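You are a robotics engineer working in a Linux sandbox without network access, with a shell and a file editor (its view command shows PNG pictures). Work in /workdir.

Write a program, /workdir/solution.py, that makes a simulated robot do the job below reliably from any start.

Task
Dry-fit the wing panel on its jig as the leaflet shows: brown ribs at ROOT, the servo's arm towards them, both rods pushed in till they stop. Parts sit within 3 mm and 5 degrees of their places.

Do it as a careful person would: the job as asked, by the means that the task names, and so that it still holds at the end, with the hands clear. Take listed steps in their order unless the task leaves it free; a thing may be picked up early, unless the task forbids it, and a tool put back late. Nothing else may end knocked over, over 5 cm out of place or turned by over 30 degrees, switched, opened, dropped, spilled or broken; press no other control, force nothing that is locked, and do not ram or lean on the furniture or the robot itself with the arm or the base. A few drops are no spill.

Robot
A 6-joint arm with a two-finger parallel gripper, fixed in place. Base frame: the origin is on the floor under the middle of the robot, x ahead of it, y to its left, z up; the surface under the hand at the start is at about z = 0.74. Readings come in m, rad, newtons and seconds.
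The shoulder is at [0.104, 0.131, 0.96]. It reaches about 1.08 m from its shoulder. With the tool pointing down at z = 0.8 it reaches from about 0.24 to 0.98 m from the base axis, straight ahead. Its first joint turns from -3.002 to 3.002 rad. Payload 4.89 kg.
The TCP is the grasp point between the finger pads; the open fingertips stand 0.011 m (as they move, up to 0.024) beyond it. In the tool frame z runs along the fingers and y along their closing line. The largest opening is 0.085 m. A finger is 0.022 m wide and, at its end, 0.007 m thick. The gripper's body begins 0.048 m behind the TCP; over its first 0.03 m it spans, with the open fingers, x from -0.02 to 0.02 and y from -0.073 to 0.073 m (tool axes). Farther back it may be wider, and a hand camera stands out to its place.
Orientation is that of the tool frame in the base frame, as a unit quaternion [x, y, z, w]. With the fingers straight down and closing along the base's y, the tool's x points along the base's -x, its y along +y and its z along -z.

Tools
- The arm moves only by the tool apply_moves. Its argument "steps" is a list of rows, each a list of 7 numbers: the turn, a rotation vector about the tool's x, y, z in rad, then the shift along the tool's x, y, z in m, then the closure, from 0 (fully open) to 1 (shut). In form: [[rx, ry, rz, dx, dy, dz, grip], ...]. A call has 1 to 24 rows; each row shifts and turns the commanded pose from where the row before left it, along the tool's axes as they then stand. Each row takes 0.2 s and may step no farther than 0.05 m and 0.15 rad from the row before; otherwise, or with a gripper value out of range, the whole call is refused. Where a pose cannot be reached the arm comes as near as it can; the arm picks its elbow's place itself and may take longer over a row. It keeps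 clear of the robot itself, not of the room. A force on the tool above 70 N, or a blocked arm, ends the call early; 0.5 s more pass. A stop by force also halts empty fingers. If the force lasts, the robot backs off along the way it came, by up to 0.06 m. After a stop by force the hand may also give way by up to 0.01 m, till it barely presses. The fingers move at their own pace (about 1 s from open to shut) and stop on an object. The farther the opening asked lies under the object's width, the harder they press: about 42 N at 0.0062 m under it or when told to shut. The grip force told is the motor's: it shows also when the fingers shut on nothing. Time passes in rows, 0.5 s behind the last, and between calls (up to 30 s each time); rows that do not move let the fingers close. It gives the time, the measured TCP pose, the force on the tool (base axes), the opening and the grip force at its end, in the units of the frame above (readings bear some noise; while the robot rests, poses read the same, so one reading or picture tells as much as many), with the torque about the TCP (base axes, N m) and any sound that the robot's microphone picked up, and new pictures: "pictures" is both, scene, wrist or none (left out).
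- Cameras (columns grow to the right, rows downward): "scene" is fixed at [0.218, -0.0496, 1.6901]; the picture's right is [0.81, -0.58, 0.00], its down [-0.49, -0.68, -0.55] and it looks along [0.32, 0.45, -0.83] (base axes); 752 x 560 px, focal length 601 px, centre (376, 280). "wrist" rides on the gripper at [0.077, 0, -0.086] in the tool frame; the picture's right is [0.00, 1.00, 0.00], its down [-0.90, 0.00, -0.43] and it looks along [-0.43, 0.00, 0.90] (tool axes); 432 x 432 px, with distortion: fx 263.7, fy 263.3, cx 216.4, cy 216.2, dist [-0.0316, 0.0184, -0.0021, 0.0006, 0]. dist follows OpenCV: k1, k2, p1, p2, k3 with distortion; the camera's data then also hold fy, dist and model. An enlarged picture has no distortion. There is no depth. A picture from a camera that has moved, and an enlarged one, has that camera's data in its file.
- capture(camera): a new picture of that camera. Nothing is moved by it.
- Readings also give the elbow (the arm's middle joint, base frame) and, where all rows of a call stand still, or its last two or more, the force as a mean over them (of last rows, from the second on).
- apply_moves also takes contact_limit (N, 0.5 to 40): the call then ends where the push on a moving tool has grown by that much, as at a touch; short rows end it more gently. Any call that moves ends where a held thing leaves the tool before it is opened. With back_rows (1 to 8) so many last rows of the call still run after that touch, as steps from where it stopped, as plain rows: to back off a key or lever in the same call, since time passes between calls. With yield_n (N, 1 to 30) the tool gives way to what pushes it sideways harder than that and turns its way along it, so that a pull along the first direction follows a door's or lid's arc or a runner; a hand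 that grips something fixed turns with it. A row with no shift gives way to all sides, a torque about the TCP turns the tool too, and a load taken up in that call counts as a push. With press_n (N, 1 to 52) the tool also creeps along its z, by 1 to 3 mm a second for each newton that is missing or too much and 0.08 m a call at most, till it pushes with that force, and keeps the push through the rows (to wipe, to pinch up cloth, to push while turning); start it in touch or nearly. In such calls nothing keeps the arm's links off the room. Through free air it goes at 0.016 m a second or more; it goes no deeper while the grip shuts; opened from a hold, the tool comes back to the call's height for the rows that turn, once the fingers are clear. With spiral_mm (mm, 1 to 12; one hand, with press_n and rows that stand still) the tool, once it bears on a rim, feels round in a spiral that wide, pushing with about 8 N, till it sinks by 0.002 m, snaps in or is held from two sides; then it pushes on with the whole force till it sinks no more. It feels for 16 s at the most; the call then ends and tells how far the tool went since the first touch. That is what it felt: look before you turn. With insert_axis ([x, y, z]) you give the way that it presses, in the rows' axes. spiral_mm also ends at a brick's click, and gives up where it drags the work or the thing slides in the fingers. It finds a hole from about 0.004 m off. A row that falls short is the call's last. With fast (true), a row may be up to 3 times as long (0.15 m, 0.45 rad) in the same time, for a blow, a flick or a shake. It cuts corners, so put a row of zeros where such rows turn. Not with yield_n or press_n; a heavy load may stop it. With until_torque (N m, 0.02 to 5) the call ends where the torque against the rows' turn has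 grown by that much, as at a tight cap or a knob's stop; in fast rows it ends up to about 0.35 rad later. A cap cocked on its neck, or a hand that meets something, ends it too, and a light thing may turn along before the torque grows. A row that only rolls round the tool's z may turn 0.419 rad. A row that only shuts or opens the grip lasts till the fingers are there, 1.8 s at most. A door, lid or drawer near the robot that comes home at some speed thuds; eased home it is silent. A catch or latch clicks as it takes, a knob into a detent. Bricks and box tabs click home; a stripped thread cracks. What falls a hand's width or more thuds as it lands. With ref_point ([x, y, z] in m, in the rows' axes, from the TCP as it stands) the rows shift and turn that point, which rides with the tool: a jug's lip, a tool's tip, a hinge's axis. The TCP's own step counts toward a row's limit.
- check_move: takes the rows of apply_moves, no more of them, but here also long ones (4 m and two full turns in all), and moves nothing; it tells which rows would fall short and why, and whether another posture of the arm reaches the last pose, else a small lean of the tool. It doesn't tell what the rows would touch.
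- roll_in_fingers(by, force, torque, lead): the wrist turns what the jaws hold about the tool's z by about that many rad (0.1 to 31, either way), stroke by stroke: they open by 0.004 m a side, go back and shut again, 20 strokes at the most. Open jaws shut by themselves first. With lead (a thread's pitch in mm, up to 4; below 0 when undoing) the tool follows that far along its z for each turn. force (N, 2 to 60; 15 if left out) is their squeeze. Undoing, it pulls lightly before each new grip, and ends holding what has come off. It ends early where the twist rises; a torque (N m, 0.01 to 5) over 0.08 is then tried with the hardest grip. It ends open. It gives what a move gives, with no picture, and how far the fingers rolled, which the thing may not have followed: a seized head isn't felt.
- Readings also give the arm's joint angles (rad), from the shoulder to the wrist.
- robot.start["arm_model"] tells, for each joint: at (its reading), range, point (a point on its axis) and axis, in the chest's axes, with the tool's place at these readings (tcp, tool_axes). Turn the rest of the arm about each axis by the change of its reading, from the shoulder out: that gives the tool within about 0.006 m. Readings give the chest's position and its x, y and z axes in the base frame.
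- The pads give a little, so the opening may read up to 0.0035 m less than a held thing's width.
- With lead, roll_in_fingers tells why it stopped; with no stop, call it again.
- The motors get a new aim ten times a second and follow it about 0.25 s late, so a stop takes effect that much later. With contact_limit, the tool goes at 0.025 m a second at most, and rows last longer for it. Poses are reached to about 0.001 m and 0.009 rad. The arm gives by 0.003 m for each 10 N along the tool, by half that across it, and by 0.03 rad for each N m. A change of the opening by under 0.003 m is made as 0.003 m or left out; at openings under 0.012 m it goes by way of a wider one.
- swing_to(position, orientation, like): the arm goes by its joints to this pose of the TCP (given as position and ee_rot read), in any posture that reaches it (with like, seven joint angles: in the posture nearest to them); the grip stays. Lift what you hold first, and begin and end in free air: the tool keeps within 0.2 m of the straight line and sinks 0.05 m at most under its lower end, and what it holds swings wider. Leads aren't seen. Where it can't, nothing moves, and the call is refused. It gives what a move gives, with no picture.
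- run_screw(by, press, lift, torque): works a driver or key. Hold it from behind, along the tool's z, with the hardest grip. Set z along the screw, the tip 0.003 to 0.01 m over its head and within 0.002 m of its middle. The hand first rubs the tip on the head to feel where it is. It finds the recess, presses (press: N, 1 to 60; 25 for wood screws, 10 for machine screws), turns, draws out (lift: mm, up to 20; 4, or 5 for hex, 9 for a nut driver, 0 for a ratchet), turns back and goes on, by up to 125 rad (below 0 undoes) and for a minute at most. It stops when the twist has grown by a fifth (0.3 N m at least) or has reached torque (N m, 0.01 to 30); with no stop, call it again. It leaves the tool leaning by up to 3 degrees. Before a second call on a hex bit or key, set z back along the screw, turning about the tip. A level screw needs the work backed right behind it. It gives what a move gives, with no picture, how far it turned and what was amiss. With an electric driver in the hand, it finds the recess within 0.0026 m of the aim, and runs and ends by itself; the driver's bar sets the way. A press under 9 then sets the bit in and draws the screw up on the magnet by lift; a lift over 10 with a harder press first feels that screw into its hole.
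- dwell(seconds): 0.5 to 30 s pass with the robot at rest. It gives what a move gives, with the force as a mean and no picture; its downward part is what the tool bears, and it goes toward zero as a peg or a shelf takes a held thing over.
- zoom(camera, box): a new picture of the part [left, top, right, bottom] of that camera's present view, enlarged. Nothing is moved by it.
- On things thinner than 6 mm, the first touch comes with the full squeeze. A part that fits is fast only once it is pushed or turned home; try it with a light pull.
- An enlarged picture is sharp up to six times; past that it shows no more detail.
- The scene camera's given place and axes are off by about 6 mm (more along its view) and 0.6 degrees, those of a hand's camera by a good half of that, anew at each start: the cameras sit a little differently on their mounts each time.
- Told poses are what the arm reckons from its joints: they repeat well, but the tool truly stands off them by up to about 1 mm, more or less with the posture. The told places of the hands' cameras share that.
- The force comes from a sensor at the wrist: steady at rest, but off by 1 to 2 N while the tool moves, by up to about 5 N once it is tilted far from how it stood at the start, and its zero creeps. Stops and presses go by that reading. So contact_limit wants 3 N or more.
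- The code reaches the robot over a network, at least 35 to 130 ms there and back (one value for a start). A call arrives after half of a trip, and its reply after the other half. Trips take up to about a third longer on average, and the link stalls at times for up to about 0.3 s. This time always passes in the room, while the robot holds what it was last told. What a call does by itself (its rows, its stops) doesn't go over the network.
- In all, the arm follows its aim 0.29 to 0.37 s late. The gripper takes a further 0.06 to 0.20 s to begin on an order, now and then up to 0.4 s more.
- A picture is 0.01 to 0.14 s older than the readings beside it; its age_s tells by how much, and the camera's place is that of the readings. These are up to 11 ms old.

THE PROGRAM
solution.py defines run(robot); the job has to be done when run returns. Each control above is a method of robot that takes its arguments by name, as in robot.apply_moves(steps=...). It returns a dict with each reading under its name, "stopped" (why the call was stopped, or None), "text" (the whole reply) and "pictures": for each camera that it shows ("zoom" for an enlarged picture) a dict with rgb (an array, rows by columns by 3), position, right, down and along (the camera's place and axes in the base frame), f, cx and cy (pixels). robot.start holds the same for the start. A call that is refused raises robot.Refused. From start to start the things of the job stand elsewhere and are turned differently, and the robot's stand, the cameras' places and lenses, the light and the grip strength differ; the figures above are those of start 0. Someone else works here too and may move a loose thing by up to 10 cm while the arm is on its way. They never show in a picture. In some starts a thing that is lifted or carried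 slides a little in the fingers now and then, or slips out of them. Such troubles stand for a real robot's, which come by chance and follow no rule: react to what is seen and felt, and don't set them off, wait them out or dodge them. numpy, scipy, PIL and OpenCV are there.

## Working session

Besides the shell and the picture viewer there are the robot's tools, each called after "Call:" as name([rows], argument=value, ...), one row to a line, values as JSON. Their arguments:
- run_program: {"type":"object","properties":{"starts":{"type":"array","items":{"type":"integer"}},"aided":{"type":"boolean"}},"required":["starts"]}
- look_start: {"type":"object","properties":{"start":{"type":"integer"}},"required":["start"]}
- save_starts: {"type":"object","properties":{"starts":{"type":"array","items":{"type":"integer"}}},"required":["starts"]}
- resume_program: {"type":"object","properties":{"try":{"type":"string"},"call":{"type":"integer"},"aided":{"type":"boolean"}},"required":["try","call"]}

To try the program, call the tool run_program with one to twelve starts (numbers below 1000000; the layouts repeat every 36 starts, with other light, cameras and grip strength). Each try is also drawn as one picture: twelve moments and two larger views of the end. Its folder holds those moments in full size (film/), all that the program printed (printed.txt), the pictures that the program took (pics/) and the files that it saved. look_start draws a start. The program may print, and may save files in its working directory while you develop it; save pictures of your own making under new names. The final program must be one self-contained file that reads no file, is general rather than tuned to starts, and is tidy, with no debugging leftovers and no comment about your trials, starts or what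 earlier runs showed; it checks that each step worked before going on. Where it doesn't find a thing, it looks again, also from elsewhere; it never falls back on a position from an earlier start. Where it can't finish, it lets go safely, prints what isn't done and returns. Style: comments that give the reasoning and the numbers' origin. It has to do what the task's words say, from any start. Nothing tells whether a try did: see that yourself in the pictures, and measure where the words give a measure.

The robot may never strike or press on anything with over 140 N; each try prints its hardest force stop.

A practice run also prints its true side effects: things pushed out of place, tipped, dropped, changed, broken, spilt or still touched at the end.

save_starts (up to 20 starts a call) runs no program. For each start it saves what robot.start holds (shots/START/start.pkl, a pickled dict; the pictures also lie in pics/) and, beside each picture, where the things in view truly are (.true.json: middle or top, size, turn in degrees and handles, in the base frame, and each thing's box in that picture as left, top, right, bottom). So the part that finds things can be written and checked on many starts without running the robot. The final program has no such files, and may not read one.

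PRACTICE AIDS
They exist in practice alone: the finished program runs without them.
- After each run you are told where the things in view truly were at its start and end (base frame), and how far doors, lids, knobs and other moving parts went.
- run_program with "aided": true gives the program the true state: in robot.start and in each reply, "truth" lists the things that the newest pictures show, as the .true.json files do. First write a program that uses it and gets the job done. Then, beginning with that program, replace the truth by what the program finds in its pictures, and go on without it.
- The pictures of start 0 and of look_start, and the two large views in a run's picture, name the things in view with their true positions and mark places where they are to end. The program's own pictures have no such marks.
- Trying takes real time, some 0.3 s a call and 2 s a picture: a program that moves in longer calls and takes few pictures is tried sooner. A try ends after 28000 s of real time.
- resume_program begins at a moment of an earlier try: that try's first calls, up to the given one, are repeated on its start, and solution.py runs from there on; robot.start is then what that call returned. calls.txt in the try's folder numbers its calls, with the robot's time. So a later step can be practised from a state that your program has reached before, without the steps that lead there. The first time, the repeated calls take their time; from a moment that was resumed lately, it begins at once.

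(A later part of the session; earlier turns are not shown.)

```bash
cd /workdir; wc -l src/*.py dev/*.py; cat dev/build.sh dev/lg.sh; cat dev/t_run.py dev/dbg.py
```

```text
    77 src/00_head.py
   196 src/10_shapes.py
   185 src/15_kinds.py
   203 src/20_hand.py
   195 src/30_fit.py
   208 src/40_search.py
   326 src/50_bench.py
    94 src/60_grip.py
   371 src/70_job.py
    15 dev/ba0.py
    85 dev/ba1.py
    46 dev/dbg.py
     2 dev/ed.py
    60 dev/lib0.py
    30 dev/meas.py
    27 dev/meas2.py
    25 dev/mk_bench.py
    10 dev/mont.py
    30 dev/o_bench.py
    23 dev/o_col.py
     6 dev/o_jig.py
    12 dev/o_ov.py
    19 dev/o_rod.py
    14 dev/o_search.py
    24 dev/o_servo.py
    16 dev/o_slide.py
    48 dev/off.py
    13 dev/reach.py
    13 dev/t_look.py
    21 dev/t_noise.py
    11 dev/t_reach.py
    19 dev/t_run.py
     6 dev/t_scene.py
    23 dev/t_survey.py
  2453 total
#!/bin/bash
# build.sh [extra files...]: concatenates src/*.py (+ extras) into solution.py
cd /workdir; cat src/[0-9]*.py "$@" > solution.py; python3 -m py_compile solution.py
#!/bin/bash
# lg.sh run : compact log
grep -v '^match\|^bar\|^held\|^redness\|^hover\|^   jig\|^truth\|^FOUND' /workdir/runs/$1/log.txt | cut -c1-150 | sed 's/stopped in row/r/; s/: the force on the tool//'
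def restore(job,name):
    d=pickle.load(open(name,'rb')); b=job.bench; h=job.hand; K={k.name:k for k in job.kit}
    b.jig=d['jig']; h.mount_error=d['mount']; h.white=d['white']; h.table_tint=d['tt']; h.aim=d['aim']; h.closure=d['closure']
    b.clutter=Clutter.__new__(Clutter); b.clutter.__dict__=d['clutter']
    b.parts=[Part(K[a[0]],*a[1:]) for a in d['parts']]
def run(robot):
    robot=Counting(robot); t0=time.time(); job=Job(robot); b=job.bench
    if robot.start['time_s']>0:
        name=open('/workdir/dev/resume.txt').read().strip(); restore(job,name); robot.n=int(name.split('/s')[-1][:-4])
    else:
        b.calibrate(b.find_jig()); b.survey([k for k in job.kit for _ in k.places])
        for p in b.parts: debug('FOUND',p.kind.name,p.middle,heading(p.pose),p.upright,p.edges,p.colour)
    for kind in job.kit:
        for place in kind.places[sum(p.kind is kind and p.place is not None for p in b.parts):]:
            debug('=====',kind.name,robot.n,time.time()-t0); dump(b,'s%d.pkl'%robot.n)
            try: job.fit(kind,place)
            except Trouble as t:
                debug('TROUBLE',t); print(t); job.hand.picture(); job.hand.scene(); return
    job.hand.open_to(85); b.go(b.jig@shift(-60,0,300)@DOWN,0); job.hand.picture()
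import pickle,time,os
np.set_printoptions(precision=2,suppress=True,linewidth=200)
def debug(*a):
    with open('log.txt','a') as f: print(*[('%.2f'%x if isinstance(x,float) else x) for x in a],file=f)
class Counting:
    def __init__(s,r): s.r=r; s.n=0; s.truth=None; s.start=r.start; s.Refused=r.Refused
    def __getattr__(s,k):
        f=getattr(s.r,k)
        def g(**a):
            s.n+=1; r=f(**a)
            if r.get('truth') is not None and k in('capture','zoom'): s.truth=r['truth']
            if 'position' in r and k not in('capture','zoom'):
                with open('moves.txt','a') as o: print(s.n,k,len(a.get('steps',[])),{x:y for x,y in a.items() if x!='steps'},'t=%.1f'%r['time_s'],np.array(r['position'])*1000,'gap %.1f'%(1000*r['finger_gap']),'F',np.array(r['force']),'T',np.array(r['wrist_torque']),r['stopped'] or '',*[l for l in r['text'].split('\n') if 'sound' in l.lower()],file=o)
            return r
        return g
def seen_truth(hand,part):
    T=hand.robot.truth
    if not T: return ''
    T=T['things'] if isinstance(T,dict) else T
    T=[t for t in T if 'centre' in t]
    if not T: return ''
    t=min(T,key=lambda t:np.linalg.norm(np.array(t['centre'])*1000-part.middle))
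    return 'TRUE %s %s yaw %s tilt %s'%(t['name'][:8],np.array(t['centre'])*1000-part.middle,t.get('yaw'),t.get('tilt'))
def dump(bench,name):
    h=bench.hand; r=h.robot; h.robot=None; rd=h.reading; h.reading={k:v for k,v in rd.items() if k!='pictures'}
    pickle.dump(dict(jig=bench.jig,mount=h.mount_error,white=h.white,tt=h.table_tint,aim=h.aim,closure=h.closure,
        clutter=dict(bench.clutter.__dict__,heights=bench.clutter.heights.astype(np.int16)),
        parts=[(p.kind.name,p.pose,p.edges,p.colour,p.place) for p in bench.parts]),open(name,'wb'))
    h.robot=r; h.reading=rd
def debug_plan(plan,c):
    cv2.imwrite('plan.png',np.hstack([np.clip(plan.rgb[...,::-1],0,255),np.dstack([np.clip(c.heights+40*c.racks,0,255),np.clip(c.heights,0,255),np.clip(c.heights+60*~c.bare,0,255)])]).astype(np.uint8))
def debug_truth(hand,*parts):
    T=hand.robot.truth
    if not T: return
    T=T['things'] if isinstance(T,dict) else T
    T=[t for t in T if 'centre' in t]
    if not T: return
    t=min(T,key=lambda t:np.linalg.norm(np.array(t['centre'])*1000-parts[0].middle))
    debug('truth',hand.robot.n,t['name'],*[(np.array(t['centre'])*1000-p.middle)@parts[0].pose[:3,:3] for p in parts],t.get('yaw'),t.get('tilt'))
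def debug_held(hand,kind,pose):
    T=hand.robot.truth
    if not T: return
    T=T['things'] if isinstance(T,dict) else T
    T=[t for t in T if 'centre' in t]
    t=min(T,key=lambda t:np.linalg.norm(np.array(t['centre'])*1000-carry(pose,kind.solid.middle)))
    with open('held.pk','ab') as f: pickle.dump((hand.robot.n,kind.name,pose,t),f)
```

```bash
cd /workdir; cat src/00_head.py src/10_shapes.py src/15_kinds.py
```

```text
"""Dry-fit the wing panel on its jig, in the order of the leaflet.

Lengths are in mm and poses are 4 x 4 matrices; metres appear only at the robot's controls.
"""
import itertools
from dataclasses import dataclass

import cv2
import numpy as np
from scipy.spatial.transform import Rotation


class Trouble(Exception):
    """The job can't go on; the message says what was seen or felt."""


class Mishap(Trouble):
    """A step did not work out, but is worth another try."""


# ---------------------------------------------------------------------------------------------
# Poses
# ---------------------------------------------------------------------------------------------

def frame(axes=np.eye(3), origin=(0, 0, 0)):
    pose = np.eye(4)
    pose[:3, :3], pose[:3, 3] = axes, origin
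    return pose


def shift(x=0.0, y=0.0, z=0.0):
    return frame(origin=(x, y, z))


def turn(axis, degrees):
    return frame(Rotation.from_euler(axis, degrees, degrees=True).as_matrix())


def inverse(pose):
    return frame(pose[:3, :3].T, -pose[:3, :3].T @ pose[:3, 3])


def carry(pose, points):
    """The points, given in the pose's own axes, in the axes that the pose is given in."""
    return np.asarray(points, float) @ pose[:3, :3].T + pose[:3, 3]


def to_vector(pose):
    """A pose as six numbers: its shift (mm) and its rotation vector (rad)."""
    return np.r_[pose[:3, 3], Rotation.from_matrix(pose[:3, :3]).as_rotvec()]


def from_vector(vector):
    return frame(Rotation.from_rotvec(vector[3:]).as_matrix(), vector[:3])


def blend(start, end, share):
    return start @ from_vector(share * to_vector(inverse(start) @ end))


def heading(pose):
    """The direction of the pose's x axis seen from above, in degrees."""
    return np.degrees(np.arctan2(pose[1, 0], pose[0, 0]))


def unit(vectors):
    return vectors / np.maximum(np.linalg.norm(vectors, axis=-1, keepdims=True), 1e-9)


def wrap(degrees):
    return (degrees + 180) % 360 - 180


# The tool with its fingers straight down, closing along y, and the camera on the -x side.
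DOWN = frame(np.diag([-1.0, 1.0, -1.0]))


# ---------------------------------------------------------------------------------------------
# Solids
# ---------------------------------------------------------------------------------------------

def box(xs, ys, zs):
    """A cell: eight corners, with x changing slowest and z fastest."""
    return np.array(list(itertools.product(xs, ys, zs)), float)


def slabs(top, bottom, ys):
    """Cells of a plate between two outlines z(x), given as corner lists; it spans ys."""
    cells = []
    breaks = np.unique([x for x, _ in [*top, *bottom]])
    for left, right in zip(breaks, breaks[1:]):
        # Read a hair inside the slab, since an outline may jump at a break.
        cells.append([(x, y, np.interp(inside, *np.transpose(outline)))
                      for x, inside in ((left, left + 1e-6), (right, right - 1e-6))
                      for y in ys for outline in (bottom, top)])
    return list(np.array(cells))


def bar(top, bottom, xs):
    """Cells of a bar along x whose section lies between two outlines z(y)."""
    return [cell.reshape(2, 2, 2, 3).transpose(1, 0, 2, 3).reshape(8, 3)[:, [1, 0, 2]]
            for cell in slabs(top, bottom, xs)]


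def notch(middle, width, rim, floor, bevel=(0, 0)):
    """Outline corners of a notch cut from the level rim to the level floor."""
    half, knee = width / 2, rim + np.sign(floor - rim) * bevel[1]
    side = [(half + bevel[0], rim), (half, knee), (half, floor)]
    return [(middle - x, z) for x, z in side] + [(middle + x, z) for x, z in side[::-1]]


class Solid:
    """A body made of convex six-sided cells, with sample points along its edges."""

    FACES = np.array([(0, 1, 3, 2), (4, 5, 7, 6), (0, 1, 5, 4), (2, 3, 7, 6), (0, 2, 6, 4),
                      (1, 3, 7, 5)])
    EDGES = [(a, a | bit) for a in range(8) for bit in (1, 2, 4) if not a & bit]

    def __init__(self, cells, spacing=3.0, smooth=False):
        self.smooth = smooth            # its facets stand for a round surface
        self.cells = np.array(cells, float)
        self.corners = self.cells.reshape(-1, 3)
        self.low, self.high = self.corners.min(0), self.corners.max(0)
        self.size, self.middle = self.high - self.low, (self.high + self.low) / 2
        self.extremes = box(*zip(self.low, self.high))
        quads = self.cells[:, self.FACES]
        normals = unit(np.cross(quads[:, :, 2] - quads[:, :, 0], quads[:, :, 3] - quads[:, :, 1]))
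        outward = quads.mean(2) - self.cells.mean(1)[:, None]
        self.normals = normals * np.sign((normals * outward).sum(-1, keepdims=True))
        self.offsets = (self.normals * quads.mean(2)).sum(-1)
        self.points, self.tangents = self._edge_samples(spacing)

    def _heights(self, points):
        """Height of each point over each face of each cell."""
        flat = points @ self.normals.reshape(-1, 3).T - self.offsets.ravel()
        return flat.reshape(len(points), len(self.cells), 6)

    def distance(self, points):
        """Distance from the surface, negative inside (a little short beside edges)."""
        return self._heights(points).max(2).min(1)

    def clearance(self, points, most):
        """The least distance of any of the points, or most if they are all farther off."""
        near = points[((points > self.low - most) & (points < self.high + most)).all(1)]
        return self.distance(near).min(initial=most)

    def core(self):
        """Points well inside the body, spread all over its length."""
        points = self.middle + (self.points - self.middle) * (0.97, 0.4, 0.85)
        return points[self.distance(points) < 0]

    def centroid(self):
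        grid = np.random.default_rng(0).uniform(self.low, self.high, (4000, 3))
        return grid[self.distance(grid) < 0].mean(0)

    def blocks(self, points, eye):
        """Whether the body stands between each point and the eye."""
        start = self._heights(points)
        rate = self._heights(eye[None]) - start
        crossing = -start / np.where(np.abs(rate) < 1e-9, 1e-9, rate)
        enter = np.where(rate <= -1e-9, crossing, 0).max(2)
        leave = np.where(rate > -1e-9, crossing, 1).min(2)
        return (np.maximum(enter, 0) < np.minimum(leave, 1)).any(1)

    def _edge_samples(self, spacing):
        """Points a hair outside the body's creases; seams between cells are left out."""
        points, tangents = [], []
        for cell, (a, b) in itertools.product(self.cells, self.EDGES):
            length = np.linalg.norm(cell[b] - cell[a])
            if length > 0.9:
                count = int(np.ceil(min(length / spacing + 1, length / 1.2)))
                shares = (np.arange(count) + 0.5) / count
                points.extend(cell[a] + np.outer(shares, cell[b] - cell[a]))
                tangents.extend([(cell[b] - cell[a]) / length] * count)
        _, first = np.unique(np.round(points, 2) + 0.0, axis=0, return_index=True)
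        points, tangents = np.array(points)[first], np.array(tangents)[first]
        # On a flat face just half of a small ring round the point is free of material.
        across = unit(np.cross(tangents, (0.31, 0.52, 0.79)))
        ring = [np.cos(a) * across + np.sin(a) * np.cross(tangents, across)
                for a in np.arange(32) * np.pi / 16]
        free = np.array([self.distance(points + 0.02 * way) > 0 for way in ring])
        crease = (free.sum(0) != 16) & free.any(0)
        outward = unit((free[..., None] * ring).sum(0))
        return (points + 0.02 * outward)[crease], tangents[crease]


# ---------------------------------------------------------------------------------------------
# The kit, as measured in close pictures of it
# ---------------------------------------------------------------------------------------------
# The jig's axes: x from the leading to the trailing edge, y from ROOT to TIP, z up from the
# middle of its top. Every part has its length along x, is gripped across y, and stands on z = 0.

BOARD = (200, 360, 18)
STATIONS = np.arange(-154, 155, 44)             # y of the ribs, ROOT first
SPAR_LINES = (-32, 28)                          # x of the two spars
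LEADING_LINE, TRAILING_LINE = -77, 77.5         # x of the edge strips' middles
STRIP_END = 164                                 # half the length of spars and strips
TOP_SPAR_FLOORS = (21.2, 16)                    # z of the ribs' two top notches
ROD_HOLES = ((-18, 13), (45, 9.5))              # x and z of the brown ribs' holes
ROD_LENGTH = 130
SLOT_BEVEL = (1.2, 2)
RIB_BOTTOM = [(-75, 0), *notch(-32, 4.5, 0, 7.2, SLOT_BEVEL), *notch(28, 4.5, 0, 7.2, SLOT_BEVEL),
              (76, 0)]
RIB_TOP = [(-75, 13.5), (-71.5, 16), (-60, 21.5), (-45, 26), (-36.4, 27), (-35.3, 25),
           (-35.3, 21.2), (-28.7, 21.2), (-28.7, 26), (-27.6, 28), (-4, 27), (23.6, 22.8),
           (24.7, 20.8), (24.7, 16), (31.3, 16), (31.3, 19), (32.4, 21), (56, 16), (76, 10)]
PLATE_TOP = [(-75, 18), (-71, 27), (-62, 33), (-44, 36), (36, 36), (62, 32), (72, 25), (76, 16)]


def slotted_spar_solid():
    cuts = sorted([(y, 4.5, 14, 6.8, SLOT_BEVEL) for y in STATIONS] + [(0, 14.6, 14, 10, (0.9, 2))])
    top = [(-STRIP_END, 14), *[corner for cut in cuts for corner in notch(*cut)], (STRIP_END, 14)]
    return Solid(slabs(top, [(-STRIP_END, 0), (STRIP_END, 0)], (-2, 2)), 5)


def edge_strip_solid(back, front):
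    """A strip from two sections: the whole back, and the front that is notched for the ribs."""
    def piece(top, xs):
        return bar(top, [(top[0][0], 0), (top[-1][0], 0)], xs)
    ends = np.sort(np.r_[-STRIP_END, STATIONS - 2.6, STATIONS + 2.6, STRIP_END]).reshape(-1, 2)
    return Solid(piece(back, (-STRIP_END, STRIP_END)) + [c for xs in ends for c in piece(front, xs)], 5)


def tray_solid():
    cells = [box((-27.7, 27.7), (-15.5, 15.5), (0, 3)), box((-32, -27.7), (-7, 7), (0, 3)),
             box((27.7, 32), (-7, 7), (0, 3))]
    for sx, sy in itertools.product((-1, 1), repeat=2):
        cells += [box((15.3 * sx, 18.3 * sx), (6.3 * sy, 12.3 * sy), (3, 8.5)),
                  box((11.8 * sx, 17.8 * sx), (12.3 * sy, 15.3 * sy), (3, 8.5))]
    return Solid(cells)


def servo_solid():
    """The case, its label, and the arm that stands up beside its +x face."""
    arm = [(x, 4 + side * half, z) for x in (13.6, 15.6) for side in (-1, 1)
           for half, z in ((3, 4), (2, 26.5))]
    return Solid([box((-12, 12), (-15, 15), (0, 11)), box((-9, 9), (-9, 9), (11, 11.05)), arm], 2)


def rod_solid(diameter):
    """A rod as a bar of 14 sides."""
    angles = np.linspace(np.pi, 0, 8) * 0.998 + 0.003
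    top = np.c_[np.cos(angles), 1 + np.sin(angles)] * diameter / 2
    bottom = np.c_[top[:, 0], diameter - top[:, 1]]
    return Solid(bar(top, bottom, (-ROD_LENGTH / 2, ROD_LENGTH / 2)), 3, smooth=True)


def jig_solid():
    """The board with its guide pegs: a pair on each strip at y = +-88, and a stop at each end."""
    cells = [box((-BOARD[0] / 2, BOARD[0] / 2), (-BOARD[1] / 2, BOARD[1] / 2), (-BOARD[2], 0))]
    for x, width in ((LEADING_LINE, 14), (SPAR_LINES[0], 4), (SPAR_LINES[1], 4), (TRAILING_LINE, 13)):
        for sx, sy in itertools.product((-1, 1), repeat=2):
            face = x + sx * (width / 2 + 0.4)
            cells.append(box((face, face + 3.8 * sx), (81 * sy, 95 * sy), (0, 6)))
        cells += [box((x - 4, x + 4), (164.4 * sy, 168.4 * sy), (0, 8)) for sy in (-1, 1)]
    return Solid(cells)


def printed_lines():
    """Points and directions along the parts' outlines that are printed on the jig."""
    long_lines = np.array([-84, -70.2, -33.85, -30.15, 26.15, 29.85, 71.15, 84])
    cross_lines = np.r_[STATIONS - 1.88, STATIONS + 1.88]
    samples = [(x, y, 0, 0, 1, 0) for x in long_lines for y in np.arange(-160, 161, 4)
               if np.abs(cross_lines - y).min() > 3]
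    samples += [(x, y, 0, 1, 0, 0) for y in cross_lines for x in np.arange(-66, 68, 4)
                if np.abs(long_lines - x).min() > 3]
    return np.hsplit(np.array(samples, float), 2)


JIG, JIG_LINES = jig_solid(), printed_lines()
BARE_BOARD = Solid(JIG.cells[:1], 8)


# A colour is three logarithms: red over green, blue over green, and brightness, each against the
# jig's white. A thing's colours are a path from its lit faces to its shaded ones.
WHITE = [(0, 0, 0.2), (0, -0.03, -0.7)]
FIXTURE = [(-0.03, 0.09, -0.9), (-0.05, 0.05, -1.9)]
SERVO_LABEL = [(0.75, 0, -0.5), (1.25, -0.2, -0.9), (1.05, -0.2, -1.45)]


# The rods' holder: its plate, the rods' distance in it, and their undersides' height.
CRADLE, CRADLE_PITCH, CRADLE_SEAT = (120, 50), 34, 20
QUARTER_TURNS = [frame(axes) for axes in Rotation.create_group("O").as_matrix()]


@dataclass(eq=False)
class Kind:
    """A kind of part."""
    name: str
    solid: Solid
    colours: list
    places: list                    # its poses on the jig
    entry: float                    # how far over its place it can first touch something
    depths: tuple                   # how far the fingertips go down past its top, best first
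    stations: tuple = (0,)          # where along it the fingers may hold
    sides: tuple = ()               # the turns that lay it on another side than its foot
    symmetric: bool = False         # whether it is the same end for end
    patches: list = None            # pairs of points and the colours that they show

    def __post_init__(self):
        if not self.patches:
            core = self.solid.core()
            pieces = np.array_split(core[np.argsort(core[:, 0])], 1 + int(self.solid.size[0] / 100))
            self.patches = [(piece, self.colours) for piece in pieces]

    @property
    def rod(self):
        return self.solid.smooth

    @property
    def leanings(self):
        """Turns at which it may lean on something."""
        if self.solid.size[0] < 100:
            return [turn(axis, degrees) for axis in "xy" for degrees in (-25, 25)]
        return [turn("x", degrees) for degrees in (-60, -30, 30, 60) if self.sides]

    def laid(self, ground, lies):
        """Its poses with its middle over the ground frame's origin: in each of the lies, and
        each way round that looks much the same from afar."""
        poses = []
        for lie in lies:
            pose = lie @ shift(*-self.solid.middle)
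            pose = shift(z=-carry(pose, self.solid.corners)[:, 2].min()) @ pose
            ways = (0, 90, 180, 270) if self.solid.size[0] < 1.5 * self.solid.size[1] else (0, 180)
            ways = (0,) if self.symmetric and abs(lie[2, 2]) > 0.5 else ways
            poses += [ground @ turn("z", way) @ pose for way in ways]
        return poses


def make_kit():
    """The kinds of parts, in the order in which the leaflet fits them."""
    spanwise = turn("z", -90)
    strip = dict(entry=8, stations=np.arange(-128, 129, 8))
    left, right, over = [turn("x", degrees) for degrees in (90, -90, 180)]
    edge = dict(strip, sides=(left, right, over))
    rib = dict(entry=16, depths=(19, 12, 8), stations=np.arange(-50, 51, 5), sides=(left, right))
    rib_solid = Solid(slabs(RIB_TOP, RIB_BOTTOM, (-2, 2)))
    leading = edge_strip_solid([(-7, 6), (-5.5, 9.7), (-2, 12.7), (1.4, 14)], [(1.4, 14), (7, 16)])
    trailing = edge_strip_solid([(-6.5, 9), (0.9, 10.4)], [(0.9, 10.4), (6.5, 11.5)])
    servo_patches = [(box((-7, 7), (-7, 7), (11, 11)), SERVO_LABEL),
                     (np.linspace((14.6, 4, 16), (14.6, 4, 26), 8), WHITE)]
    kit = [
        Kind("slotted spar", slotted_spar_solid(),
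             [(0.27, -0.41, -0.4), (0.25, -0.45, -1.2), (0.24, -0.2, -0.95)],
             [shift(x) @ spanwise for x in SPAR_LINES],
             depths=(12, 8), sides=(left,), symmetric=True, **strip),
        Kind("leading edge strip", leading, [(0.1, -0.19, 0.05), (0.09, -0.28, -0.7)],
             [shift(LEADING_LINE) @ spanwise], depths=(14.5,), **edge),
        Kind("trailing edge strip", trailing, WHITE,
             [shift(TRAILING_LINE) @ turn("z", 90)], depths=(9.5,), **edge),
        Kind("servo tray", tray_solid(), [(-0.38, 0.42, -0.45), (-0.5, 0.5, -1.2)],
             [shift(-2, 0, 10)], entry=4, depths=(9, 5, 2.5), sides=(over,), symmetric=True),
        Kind("servo", servo_solid(), [(-0.03, 0, -2.2), (0.03, 0, -1.2), *SERVO_LABEL, *WHITE],
             [shift(-2, 0, 13) @ spanwise], entry=5.5, depths=(4.6,), stations=(-12, -7, 0, 7, 12),
             patches=servo_patches,
             sides=(left, right, turn("y", 90), turn("y", -90), turn("y", 149))),
        Kind("brown rib", rib_solid, [(0.26, -0.21, -0.9), (0.37, -0.43, -1.7)],
             [shift(0, y) for y in STATIONS[:2]], **rib),
        Kind("pale rib", rib_solid, [(0.21, -0.38, -0.35), (0.18, -0.42, -1.1)],
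             [shift(0, y) for y in STATIONS[2:7]], **rib),
        Kind("tip plate", Solid(slabs(PLATE_TOP, RIB_BOTTOM, (-2, 2))),
             [(0.28, -0.8, -0.4), (0.33, -1.7, -0.9)], [shift(0, STATIONS[7])], **rib),
        # A top spar is aimed to end 1 mm short of the tip plate.
        Kind("top spar", Solid([box((-156, 156), (-3, 3), (0, 6))], 5),
             [(0.49, -0.24, -0.4), (0.53, -0.3, -1.1)],
             [shift(x, -5, z) @ spanwise for x, z in zip(SPAR_LINES, TOP_SPAR_FLOORS)],
             depths=(12, 8, 4.8), symmetric=True, **strip),
    ]
    # A rod stops on the first pale rib, which has no holes. It is held 42 mm from its tail,
    # clear of the cradle's posts, which stand 15 to 28 mm from each end.
    middle = STATIONS[2] - 2 - ROD_LENGTH / 2
    rods = (("black rod", 8, [(-0.02, 0.07, -0.7), (-0.02, 0.02, -1.9)]),
            ("steel rod", 6, [(-0.01, 0.02, 0.2), (-0.06, -0.02, -0.9)]))
    for (name, diameter, colours), (x, z) in zip(rods, ROD_HOLES):
        kit.append(Kind(name, rod_solid(diameter), colours,
                        [shift(x, middle, z - diameter / 2) @ spanwise], entry=0,
                        depths=(diameter / 2 + 8, diameter - 0.8), stations=(-23, 0, 23), symmetric=True))
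    return kit


@dataclass(eq=False)
class Part:
    """A part as last seen, with the shares of its edges, of its colours and of its ends and
    notches that showed."""
    kind: Kind
    pose: np.ndarray
    edges: float = 0.0
    colour: float = 0.0
    ends: float = 0.0
    place: np.ndarray = None        # its place on the jig, once it sits there
    snags: int = 0                  # how often in a row it could not be taken

    @property
    def middle(self):
        return carry(self.pose, self.kind.solid.middle)

    @property
    def corners(self):
        return carry(self.pose, self.kind.solid.extremes)

    @property
    def bearing(self):
        """A frame at its middle, with x along its length and y level. A slope of under 4 mm from
        end to end is only the scatter of a fit."""
        along = self.pose[:3, 0] if abs(self.pose[2, 0]) < 0.7 else self.pose[:3, 1]
        along = unit(along * (1, 1, abs(along[2]) * self.kind.solid.size[0] > 4))
        across = unit(np.cross((0, 0, 1), along))
        return frame(np.transpose([along, across, np.cross(along, across)]), self.middle)

    @property
    def axis(self):
        """Points along its middle line."""
        return carry(self.bearing, np.linspace((-0.5, 0, 0), (0.5, 0, 0), 20) * self.kind.solid.size)

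    @property
    def lie(self):
        """The quarter turn on which it lies."""
        axes = (inverse(self.bearing) @ self.pose)[:3, :3]
        return max(QUARTER_TURNS, key=lambda quarter: (quarter[:3, :3] * axes).sum())

    @property
    def upright(self):
        return self.pose[2, 2] > 0.9

    @property
    def squared(self):
        """Its pose without tilts of under 12 degrees, which the fingers' pads take out anyway."""
        pose = self.bearing @ self.lie @ shift(*-self.kind.solid.middle)
        return pose if pose[:3, 2] @ self.pose[:3, 2] > np.cos(np.radians(12)) else self.pose

    @property
    def ground(self):
        """Its bearing, lowered to its underside."""
        return self.bearing @ shift(z=carry(inverse(self.bearing), self.corners)[:, 2].min())

    @property
    def score(self):
        return self.edges * self.colour

    @property
    def sure(self):
        """True parts show 0.3 to 0.8 of their edges (the black servo 0.22 or more) and 0.7 to 1 of
        their colours. The edge of a board or a sheet may too, but it has no ends."""
        return self.edges > 0.18 and self.colour > 0.5 and self.ends > 0.1

    def overlaps(self, other):
        """Whether this sighting claims the other part's spot. It may lie on a fitted part."""
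        heights = [part.corners[:, 2] for part in (self, other)]
        shared = min(map(max, heights)) - max(map(min, heights))
        if shared < (-6 if other.place is None else 3):
            return False
        for one, two in ((self, other), (other, self)):
            outline = cv2.convexHull(two.corners[:, :2].astype(np.float32))
            if np.mean([cv2.pointPolygonTest(outline, point[:2], True) > -2 for point in one.axis]) > 0.4:
                return True
        return False
```

```bash
cd /workdir; cat src/20_hand.py src/30_fit.py
```

```text
# ---------------------------------------------------------------------------------------------
# The hand and its camera
# ---------------------------------------------------------------------------------------------

# The camera's stated mount in the tool's axes: it leans 25.5 degrees towards the fingers.
CAMERA = shift(77, 0, -86) @ turn("y", -25.5) @ turn("z", 90)
FULL_GAP = 85.2
PICTURE_SIZE, FOCAL_LENGTH = 432, 264


def fingertip(gap):
    """How far the fingertips stand beyond the TCP: they swing on links of 57 mm."""
    return 24 - 57 + np.sqrt(57 ** 2 - (gap / 2 - 6) ** 2)


def gripper_solid(gap):
    """Wrist, body, camera, links and fingers in the tool's axes, a little too large."""
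    tip, half = fingertip(gap), gap / 2
    cells = [box((-58, 58), (-58, 58), (-300, -180)), box((-38, 38), (-45, 45), (-180, -62)),
             box((-20, 20), (-60, 60), (-62, -46)), box((62, 100), (-20, 20), (-125, -92))]
    # Cross sections: z, half the width, and y of the inner and the outer face.
    finger = [(tip, 11, half, half + 7), (tip - 34, 11, half, half + 7.5),
              (tip - 38, 11.5, half, half + 17), (tip - 46, 18, half + 2, half + 30),
              (-46, 20, 3, 62 + half / 4)]
    backing = [(tip - 5, 7, half + 6, half + 11), (tip - 10, 7, half + 6, half + 13.5),
               (tip - 36, 7, half + 6, half + 14)]
    for side, levels in itertools.product((-1, 1), (finger, backing)):
        for lower, upper in zip(levels, levels[1:]):
            cells.append([(sx * level[1], side * level[2 + k], level[0])
                          for sx in (-1, 1) for k in (0, 1) for level in (upper, lower)])
    return Solid(cells, 4)


def posture(pose):
    """How many mm the arm could reach beyond this tool pose, and the last joint's angle in
    degrees. The lengths are those of robot.start["arm_model"]."""
    wrist = pose[:3, 3] - 242 * pose[:3, 2] - (60, 0, 960)
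    swing = np.arctan2(wrist[1], wrist[0]) - np.arcsin(127 / max(np.hypot(*wrist[:2]), 127))
    sideways = np.array([-np.sin(swing), np.cos(swing), 0])
    forward = unit(np.cross(pose[:3, 2], sideways))
    spare = 817 - np.linalg.norm(wrist - 100 * forward - 127 * sideways)
    return spare, np.degrees(np.arctan2(forward @ pose[:3, 1], -forward @ pose[:3, 0]))


def reachable(pose, margin=18):
    """The arm stops some 15 mm short of full stretch, and its last joint at 175 degrees."""
    spare, twist = posture(pose)
    return spare > margin and abs(twist) < 168


class Picture:
    """A wrist picture with the camera's geometry. Its hand pose comes from the camera's data,
    which are ten times finer than the pose readings."""

    def __init__(self, data, hand):
        self.owner, self.gap = hand, hand.gap
        self.rgb = hand.evenly_exposed(np.asarray(data["rgb"], np.float32))
        left, _, right = np.linalg.svd(np.transpose([data["right"], data["down"], data["along"]]))
        self.told = frame(left @ right, 1000 * np.asarray(data["position"]))
        self.hand = self.told @ inverse(CAMERA)
        self.focal = np.array([data["f"], data.get("fy", data["f"])])
        self.centre = np.array([data["cx"], data["cy"]])
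        self.distortion = data.get("dist", (0, 0, 0, 0, 0))
        self.limit = np.array(self.rgb.shape[1::-1]) - 3

    @property
    def camera(self):
        return self.told @ self.owner.mount_error

    @property
    def eye(self):
        return self.camera[:3, 3]

    def project(self, points, camera=None):
        local = carry(inverse(self.camera if camera is None else camera), points)
        x, y = np.moveaxis(np.clip(local[..., :2] / np.maximum(local[..., 2:], 1), -1.5, 1.5), -1, 0)
        k1, k2, p1, p2, _ = self.distortion
        r2 = x * x + y * y
        radial = 1 + k1 * r2 + k2 * r2 * r2
        return self.centre + self.focal * np.stack(
            [x * radial + 2 * p1 * x * y + p2 * (r2 + 2 * x * x),
             y * radial + 2 * p2 * x * y + p1 * (r2 + 2 * y * y)], -1)

    def colours(self, pixels):
        """Colours at a two-dimensional array of pixel positions."""
        return cv2.remap(self.rgb, pixels.astype(np.float32), None, cv2.INTER_LINEAR,
                         borderMode=cv2.BORDER_REPLICATE)

    def samples(self, points, bodies=()):
        """The colours of those of the points that it sees."""
        return self.colours(self.project(points)[None])[0][self.sees(points, bodies)]

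    def sees(self, points, bodies=()):
        """Whether points are in the picture and hidden neither by the gripper nor by bodies,
        which are pairs of a solid and its pose."""
        pixels = self.project(points)
        seen = ((pixels > 2) & (pixels < self.limit)).all(-1)
        for solid, pose in [(self.owner.gripper(self.gap), self.hand), *bodies]:
            back = inverse(pose)
            seen[seen] = ~solid.blocks(carry(back, points[seen]), carry(back, self.eye))
        return seen


class Hand:
    """Moves the tool through poses in the base frame and takes the wrist pictures."""

    def __init__(self, robot):
        self.robot, self.reading = robot, robot.start
        self.mount_error = np.eye(4)
        self.white = None               # the colour that this camera gives the jig
        self.table_tint = None
        self.closure = 0.0
        self.aim = self.pose            # what the robot's commanded pose is believed to be
        self._grippers = {}

    @property
    def pose(self):
        return frame(Rotation.from_quat(self.reading["ee_rot"]).as_matrix(),
                     1000 * np.asarray(self.reading["position"]))

    @property
    def gap(self):
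        return 1000 * self.reading["finger_gap"]

    @property
    def force(self):
        return np.array(self.reading["force"], float)

    def gripper(self, gap):
        gap = round(gap)
        if gap not in self._grippers:
            self._grippers[gap] = gripper_solid(gap)
        return self._grippers[gap]

    def tint(self, rgb):
        """Colours in the terms of the kit's table. The 8 added levels calm the grain in shadows."""
        red, green, blue = np.moveaxis((rgb + 8) / (self.white + 8), -1, 0)
        return np.log(np.stack([red / green, blue / green, (red + green + blue) / 3], -1))

    def evenly_exposed(self, rgb):
        """Each picture sets its own exposure; this undoes that by the table's brightness."""
        if self.table_tint is None:
            return rgb
        tints = self.tint(cv2.resize(rgb, (54, 54), interpolation=cv2.INTER_AREA)) - self.table_tint
        table = np.linalg.norm(tints[..., :2], axis=2) < 0.08
        return rgb / np.float32(np.exp(np.median(tints[table, 2]))) if table.mean() > 0.1 else rgb

    def _rows(self, poses, stride, swing):
        rows, last = [], self.aim
        for pose in poses:
            whole = to_vector(inverse(last) @ pose)
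            count = int(np.ceil(max(np.linalg.norm(whole[:3]) / stride,
                                    np.linalg.norm(whole[3:]) / swing, 1) - 1e-6))
            for k in range(count):
                axes = Rotation.from_rotvec(whole[3:] * k / count).as_matrix()
                rows.append([*(whole[3:] / count).tolist(),
                             *(axes.T @ whole[:3] / count / 1000).tolist(), self.closure])
            last = pose
        return rows

    def move(self, *poses, stride=40, swing=0.14, **options):
        """Goes through the poses, by stride mm and swing rad a row at most, and comes to rest.
        Returns why the robot stopped short, or None."""
        rows = self._rows(poses, stride, swing) + [[0.0] * 6 + [self.closure]]
        for first in range(0, len(rows), 24):
            self.reading = self.robot.apply_moves(steps=rows[first:first + 24], **options)
            if self.reading["stopped"]:
                self.aim = self.pose
                return self.reading["stopped"]
        # Poses are reached to 1 mm and 0.009 rad. More means that the arm fell short, and the
        # rest is scatter round the commanded pose, which readings therefore correct only in part.
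        miss = to_vector(inverse(poses[-1]) @ self.pose)
        short = np.linalg.norm(miss[:3]) > 6 or np.linalg.norm(miss[3:]) > 0.04
        self.aim = blend(poses[-1], self.pose, 1 if short else 0.5)
        return "out of reach" if short else None

    def way(self, target, level, retreat=0):
        """Poses that lead up to the level (a height of the TCP), across and down to the target.
        The way across lies by retreat nearer to the robot, and on it the wrist turns the way
        round that its last joint allows. The corners come twice, so the arm doesn't cut them."""
        start, end = [shift(z=max(level - pose[2, 3], 0)) @ pose for pose in (self.aim, target)]
        twists = [posture(pose)[1] for pose in (start, end)]
        plain = [shift(-retreat) @ pose @ turn("z", -twist) for pose, twist in zip((start, end), twists)]
        across = [blend(*plain, share) @ turn("z", np.interp(share, (0, 1), twists))
                  for share in np.linspace(0, 1, 2 + int(abs(twists[1] - twists[0]) / 50))]
        return [start, *across, end, target]

    def open_to(self, gap):
        self.closure = float(np.clip(1 - gap / FULL_GAP, 0, 1))
        self.reading = self.robot.apply_moves(steps=[[0.0] * 6 + [self.closure]] * 2)

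    def picture(self):
        return Picture(self.robot.capture(camera="wrist")["pictures"]["wrist"], self)

    def scene(self):
        return Picture(self.robot.capture(camera="scene")["pictures"]["scene"], self)

    def enlarged(self, middle, size):
        left, top = np.clip(np.subtract(middle, size / 2), 0, PICTURE_SIZE - size)
        area = [float(v) for v in (left, top, left + size, top + size)]
        return Picture(self.robot.zoom(camera="wrist", box=area)["pictures"]["zoom"], self)


# ---------------------------------------------------------------------------------------------
# Fitting a solid to pictures
# ---------------------------------------------------------------------------------------------

STEP = 0.5                                      # px between the samples of a colour profile


def likeness(tints, colours):
    """How near tints lie to a path of colours, from 0 to 1. Light varies the brightness far more
    than the hue, and strong hues more than weak ones."""
    best = 0
    for start, end in zip(np.float32(colours), np.float32(colours)[1:]):
        leeway = np.float32((0.06, 0.08, 0.3)) + np.abs(start + end) * np.float32((0.07, 0.07, 0))
        way, off = (end - start) / leeway, (tints - start) / leeway
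        off -= np.clip(off @ way / (way @ way), 0, 1)[..., None] * way
        best = np.maximum(best, 1 / (1 + ((off ** 2).sum(-1) / 3) ** 2))
    return best


class Marks:
    """Model points in one picture, and for each the few places across its edge where the
    picture shows an edge (or a printed line): offsets in px, and strengths from 0 to 1."""

    def __init__(self, picture, pose, points, tangents, reach):
        self.picture, self.points = picture, points
        world = carry(pose, points)
        self.pixels = picture.project(world)
        along = picture.project(world + 0.5 * tangents @ pose[:3, :3].T) - self.pixels
        self.normals = unit(along[:, ::-1] * (1, -1))
        # The few edges that cross a part's length are all that fixes it lengthwise.
        self.crossing = np.abs(tangents[:, 0]) < 0.7
        self.reach = reach
        steps = int(np.ceil((reach + 3) / STEP))
        self.grid = np.arange(-steps, steps + 1) * STEP
        line = self.pixels[:, None] + self.grid[:, None] * self.normals[:, None]
        self.profiles = np.mean([picture.colours(line + k * unit(along)[:, None])
                                 for k in (-1, 0, 1)], 0)
        self.inside = ((line > 0) & (line < picture.limit + 2)).all(-1)

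    def shifted(self, values, pixels):
        return np.roll(values, -int(pixels / STEP), 1)

    def keep_peaks(self, response, strength):
        before, after = np.roll(response, 1, 1), np.roll(response, -1, 1)
        peak = (response > before) & (response >= after) & (np.abs(self.grid) <= self.reach)
        between = (before - after) / (2 * np.minimum(before + after - 2 * response, -1e-6))
        strength = strength * peak * self.inside
        best = np.argsort(-strength, 1)[:, :2 + int(self.reach / 3)]
        self.offsets = np.take_along_axis(self.grid + STEP * between, best, 1)
        self.strengths = np.take_along_axis(strength, best, 1)
        return self


def edge_marks(picture, solid, pose, colours, bodies, reach):
    """Marks on the solid's visible edges. They count the more, the better the colours on their
    two sides agree with where the solid is."""
    world = carry(pose, solid.points)
    eye = carry(inverse(pose), picture.eye)
    rays = solid.points - eye
    sideways = np.cross(unit(rays), solid.tangents)
    seen = np.linalg.norm(sideways, axis=1) > 0.3           # an edge seen end on has no direction
    seen[seen] = picture.sees(world[seen], [*bodies, (solid, pose)])
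    points, tangents, sideways = solid.points[seen], solid.tangents[seen], unit(sideways[seen])
    # An edge is part of the outline if the solid lies on just one side of it.
    step = 0.2 if solid.smooth else 0.5
    covered = np.array([solid.blocks(points + side * step * sideways + 0.2 * rays[seen], eye)
                        for side in (-1, 1)])
    used = covered[0] != covered[1] if solid.smooth else np.ones(len(points), bool)
    if used.sum() < 6:
        return None
    marks = Marks(picture, pose, points[used], tangents[used], reach)
    towards = picture.project(carry(pose, (points + sideways)[used])) - marks.pixels
    covered = np.where((towards * marks.normals).sum(1) > 0, covered[:, used], covered[::-1, used])
    marks.outline = covered[0] != covered[1]

    change = np.linalg.norm(marks.shifted(marks.profiles, 1) - marks.shifted(marks.profiles, -1), axis=2)
    # Contrast, with a floor that keeps the grain in dark places from counting.
    contrast = change / (np.linalg.norm(marks.profiles, axis=2) + 60)
    strength = contrast ** 2 / (contrast ** 2 + 0.07 ** 2)
    if colours:
        alike = likeness(picture.owner.tint(marks.profiles), colours)
        sides = [np.maximum(marks.shifted(alike, 1.5 * side), marks.shifted(alike, 2.5 * side))
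                 for side in (-1, 1)]
        inner = np.where(covered[0][:, None], sides[0], sides[1])
        outer = np.where(covered[0][:, None], sides[1], sides[0])
        strength *= np.where(marks.outline[:, None], (0.1 + 0.9 * inner) * (1 - 0.5 * outer),
                             0.05 + 0.45 * np.minimum(*sides))
    return marks.keep_peaks(change, strength)


def line_marks(picture, pose, bodies, reach):
    """Marks on the thin dark lines that are printed on the jig."""
    points, tangents = JIG_LINES
    seen = picture.sees(carry(pose, points + (0, 0, 0.05)), [*bodies, (JIG, pose)])
    if seen.sum() < 6:
        return None
    marks = Marks(picture, pose, points[seen], tangents[seen], reach)
    red = marks.profiles[..., 0] + 10                       # blue ink is darkest in the red
    before, after = marks.shifted(red, -2), marks.shifted(red, 2)
    depth = np.maximum(1 - red / np.minimum(before, after), 0)
    marks.outline = np.ones(seen.sum(), bool)
    return marks.keep_peaks(before + after - 2 * red, depth ** 2 / (depth ** 2 + 0.04 ** 2))


@dataclass
class Evidence:
    """How well a model's points lie on the edges in the pictures."""
    share: float = 0.0              # of all points, weighted
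    crossing: float = 0.0           # of those on its ends and notches
    count: int = 0

    @property
    def surplus(self):
        """How many more points lie on an edge than would by chance (about 15 in 100)."""
        return (self.share - 0.15) * self.count


def solve(marks, project, sigmas, start, tries):
    """The small change (a vector, with prior spread sigmas about zero) that lays the points on
    their marks, and the evidence for it.

    project(marks, change) gives the points' pixels; the marks were taken at the change start."""
    def across(change):
        return np.concatenate([((project(m, change) - m.pixels) * m.normals).sum(1) for m in marks])

    slopes = np.transpose([across(start + 0.01 * step) / 0.01 for step in np.diag(sigmas)])
    offsets = np.concatenate([m.offsets for m in marks]) + (slopes @ (start / sigmas))[:, None]
    strengths = np.concatenate([m.strengths for m in marks])
    crossing = np.concatenate([m.crossing for m in marks])
    # Crossing edges weigh more, up to half of the whole.
    weights = np.where(crossing, np.clip((~crossing).sum() / max(crossing.sum(), 1), 1, 5), 1)
    weights *= np.where(np.concatenate([m.outline for m in marks]), 1, 0.5)

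    def support(changes, blur):
        misses = offsets - (changes @ slopes.T)[..., None]
        return strengths * np.exp(-0.5 * (misses / blur) ** 2)

    def settle(change, blur):
        for blur in np.geomspace(blur, 0.5, 8):
            pull = support(change, blur)
            total = pull.sum(1)
            targets = (pull * offsets).sum(1) / (total + 1e-9)
            # Neighbouring marks share their errors, so each counts as if good to 2 px only.
            trust = weights * total / (total + 0.15) * np.minimum(strengths.max(1) * 2, 1) / (1.5 + blur) ** 2
            change = np.linalg.solve(slopes.T @ (slopes * trust[:, None]) + np.eye(len(sigmas)),
                                     slopes.T @ (trust * targets))
        return change

    def share(change):
        return support(change, 0.8).max(1) @ weights / weights.sum()

    def best_of(guesses, blur, count):
        rough = support(guesses, blur).max(2) @ weights
        return [settle(guess, blur) for guess in guesses[np.argsort(-rough)[:count]]]

    def merit(change):
        return share(change) * (1 - 0.004 * change @ change)

    blur = max(marks[0].reach / 4, 0.8)
    best = settle(start / sigmas, blur)
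    if tries:
        draws = np.random.default_rng(0).normal(size=(200, len(sigmas)))
        best = max([best, *best_of(draws, blur, tries)], key=merit)
        # Long edges leave the first coordinate open, so that one is scanned by itself.
        scan = np.array([[first, *best[1:]] for first in np.linspace(-3, 3, 41)])
        best = max([best, *best_of(scan, 1, 2)], key=merit)
    found = support(best, 0.8).max(1)
    return best * sigmas, Evidence(share(best), found @ crossing / max(crossing.sum(), 1), len(found))


def fit(solid, colours, pose, pictures, spread, bodies=(), tries=3):
    """The solid's pose refined in the pictures, and the evidence for it.
    spread: how far it may be off, along (mm) and about (degrees) its own axes."""
    sigmas = np.r_[spread[:3], np.radians(spread[3:])]
    middle = shift(*solid.middle)

    def moved(change):
        return pose @ middle @ from_vector(change) @ inverse(middle)

    def project(marks, change):
        return marks.picture.project(carry(moved(change), marks.points))

    # The first search covers twice the spread, as the nearest picture shows it.
    scale = max(p.focal[0] / np.linalg.norm(p.eye - carry(pose, solid.middle)) for p in pictures)
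    stray = max(*sigmas[:3], *(sigmas[4:] * solid.size[0] / 3))
    change = np.zeros(6)
    for reach, count in ((np.clip(2 * scale * stray, 3, 20), tries), (3, 0)):
        marks = [edge_marks(p, solid, moved(change), colours, bodies, reach) for p in pictures]
        marks = [m for m in marks if m]
        if not marks:
            return pose, Evidence()
        change, evidence = solve(marks, project, sigmas, change, count)
    return moved(change), evidence
```

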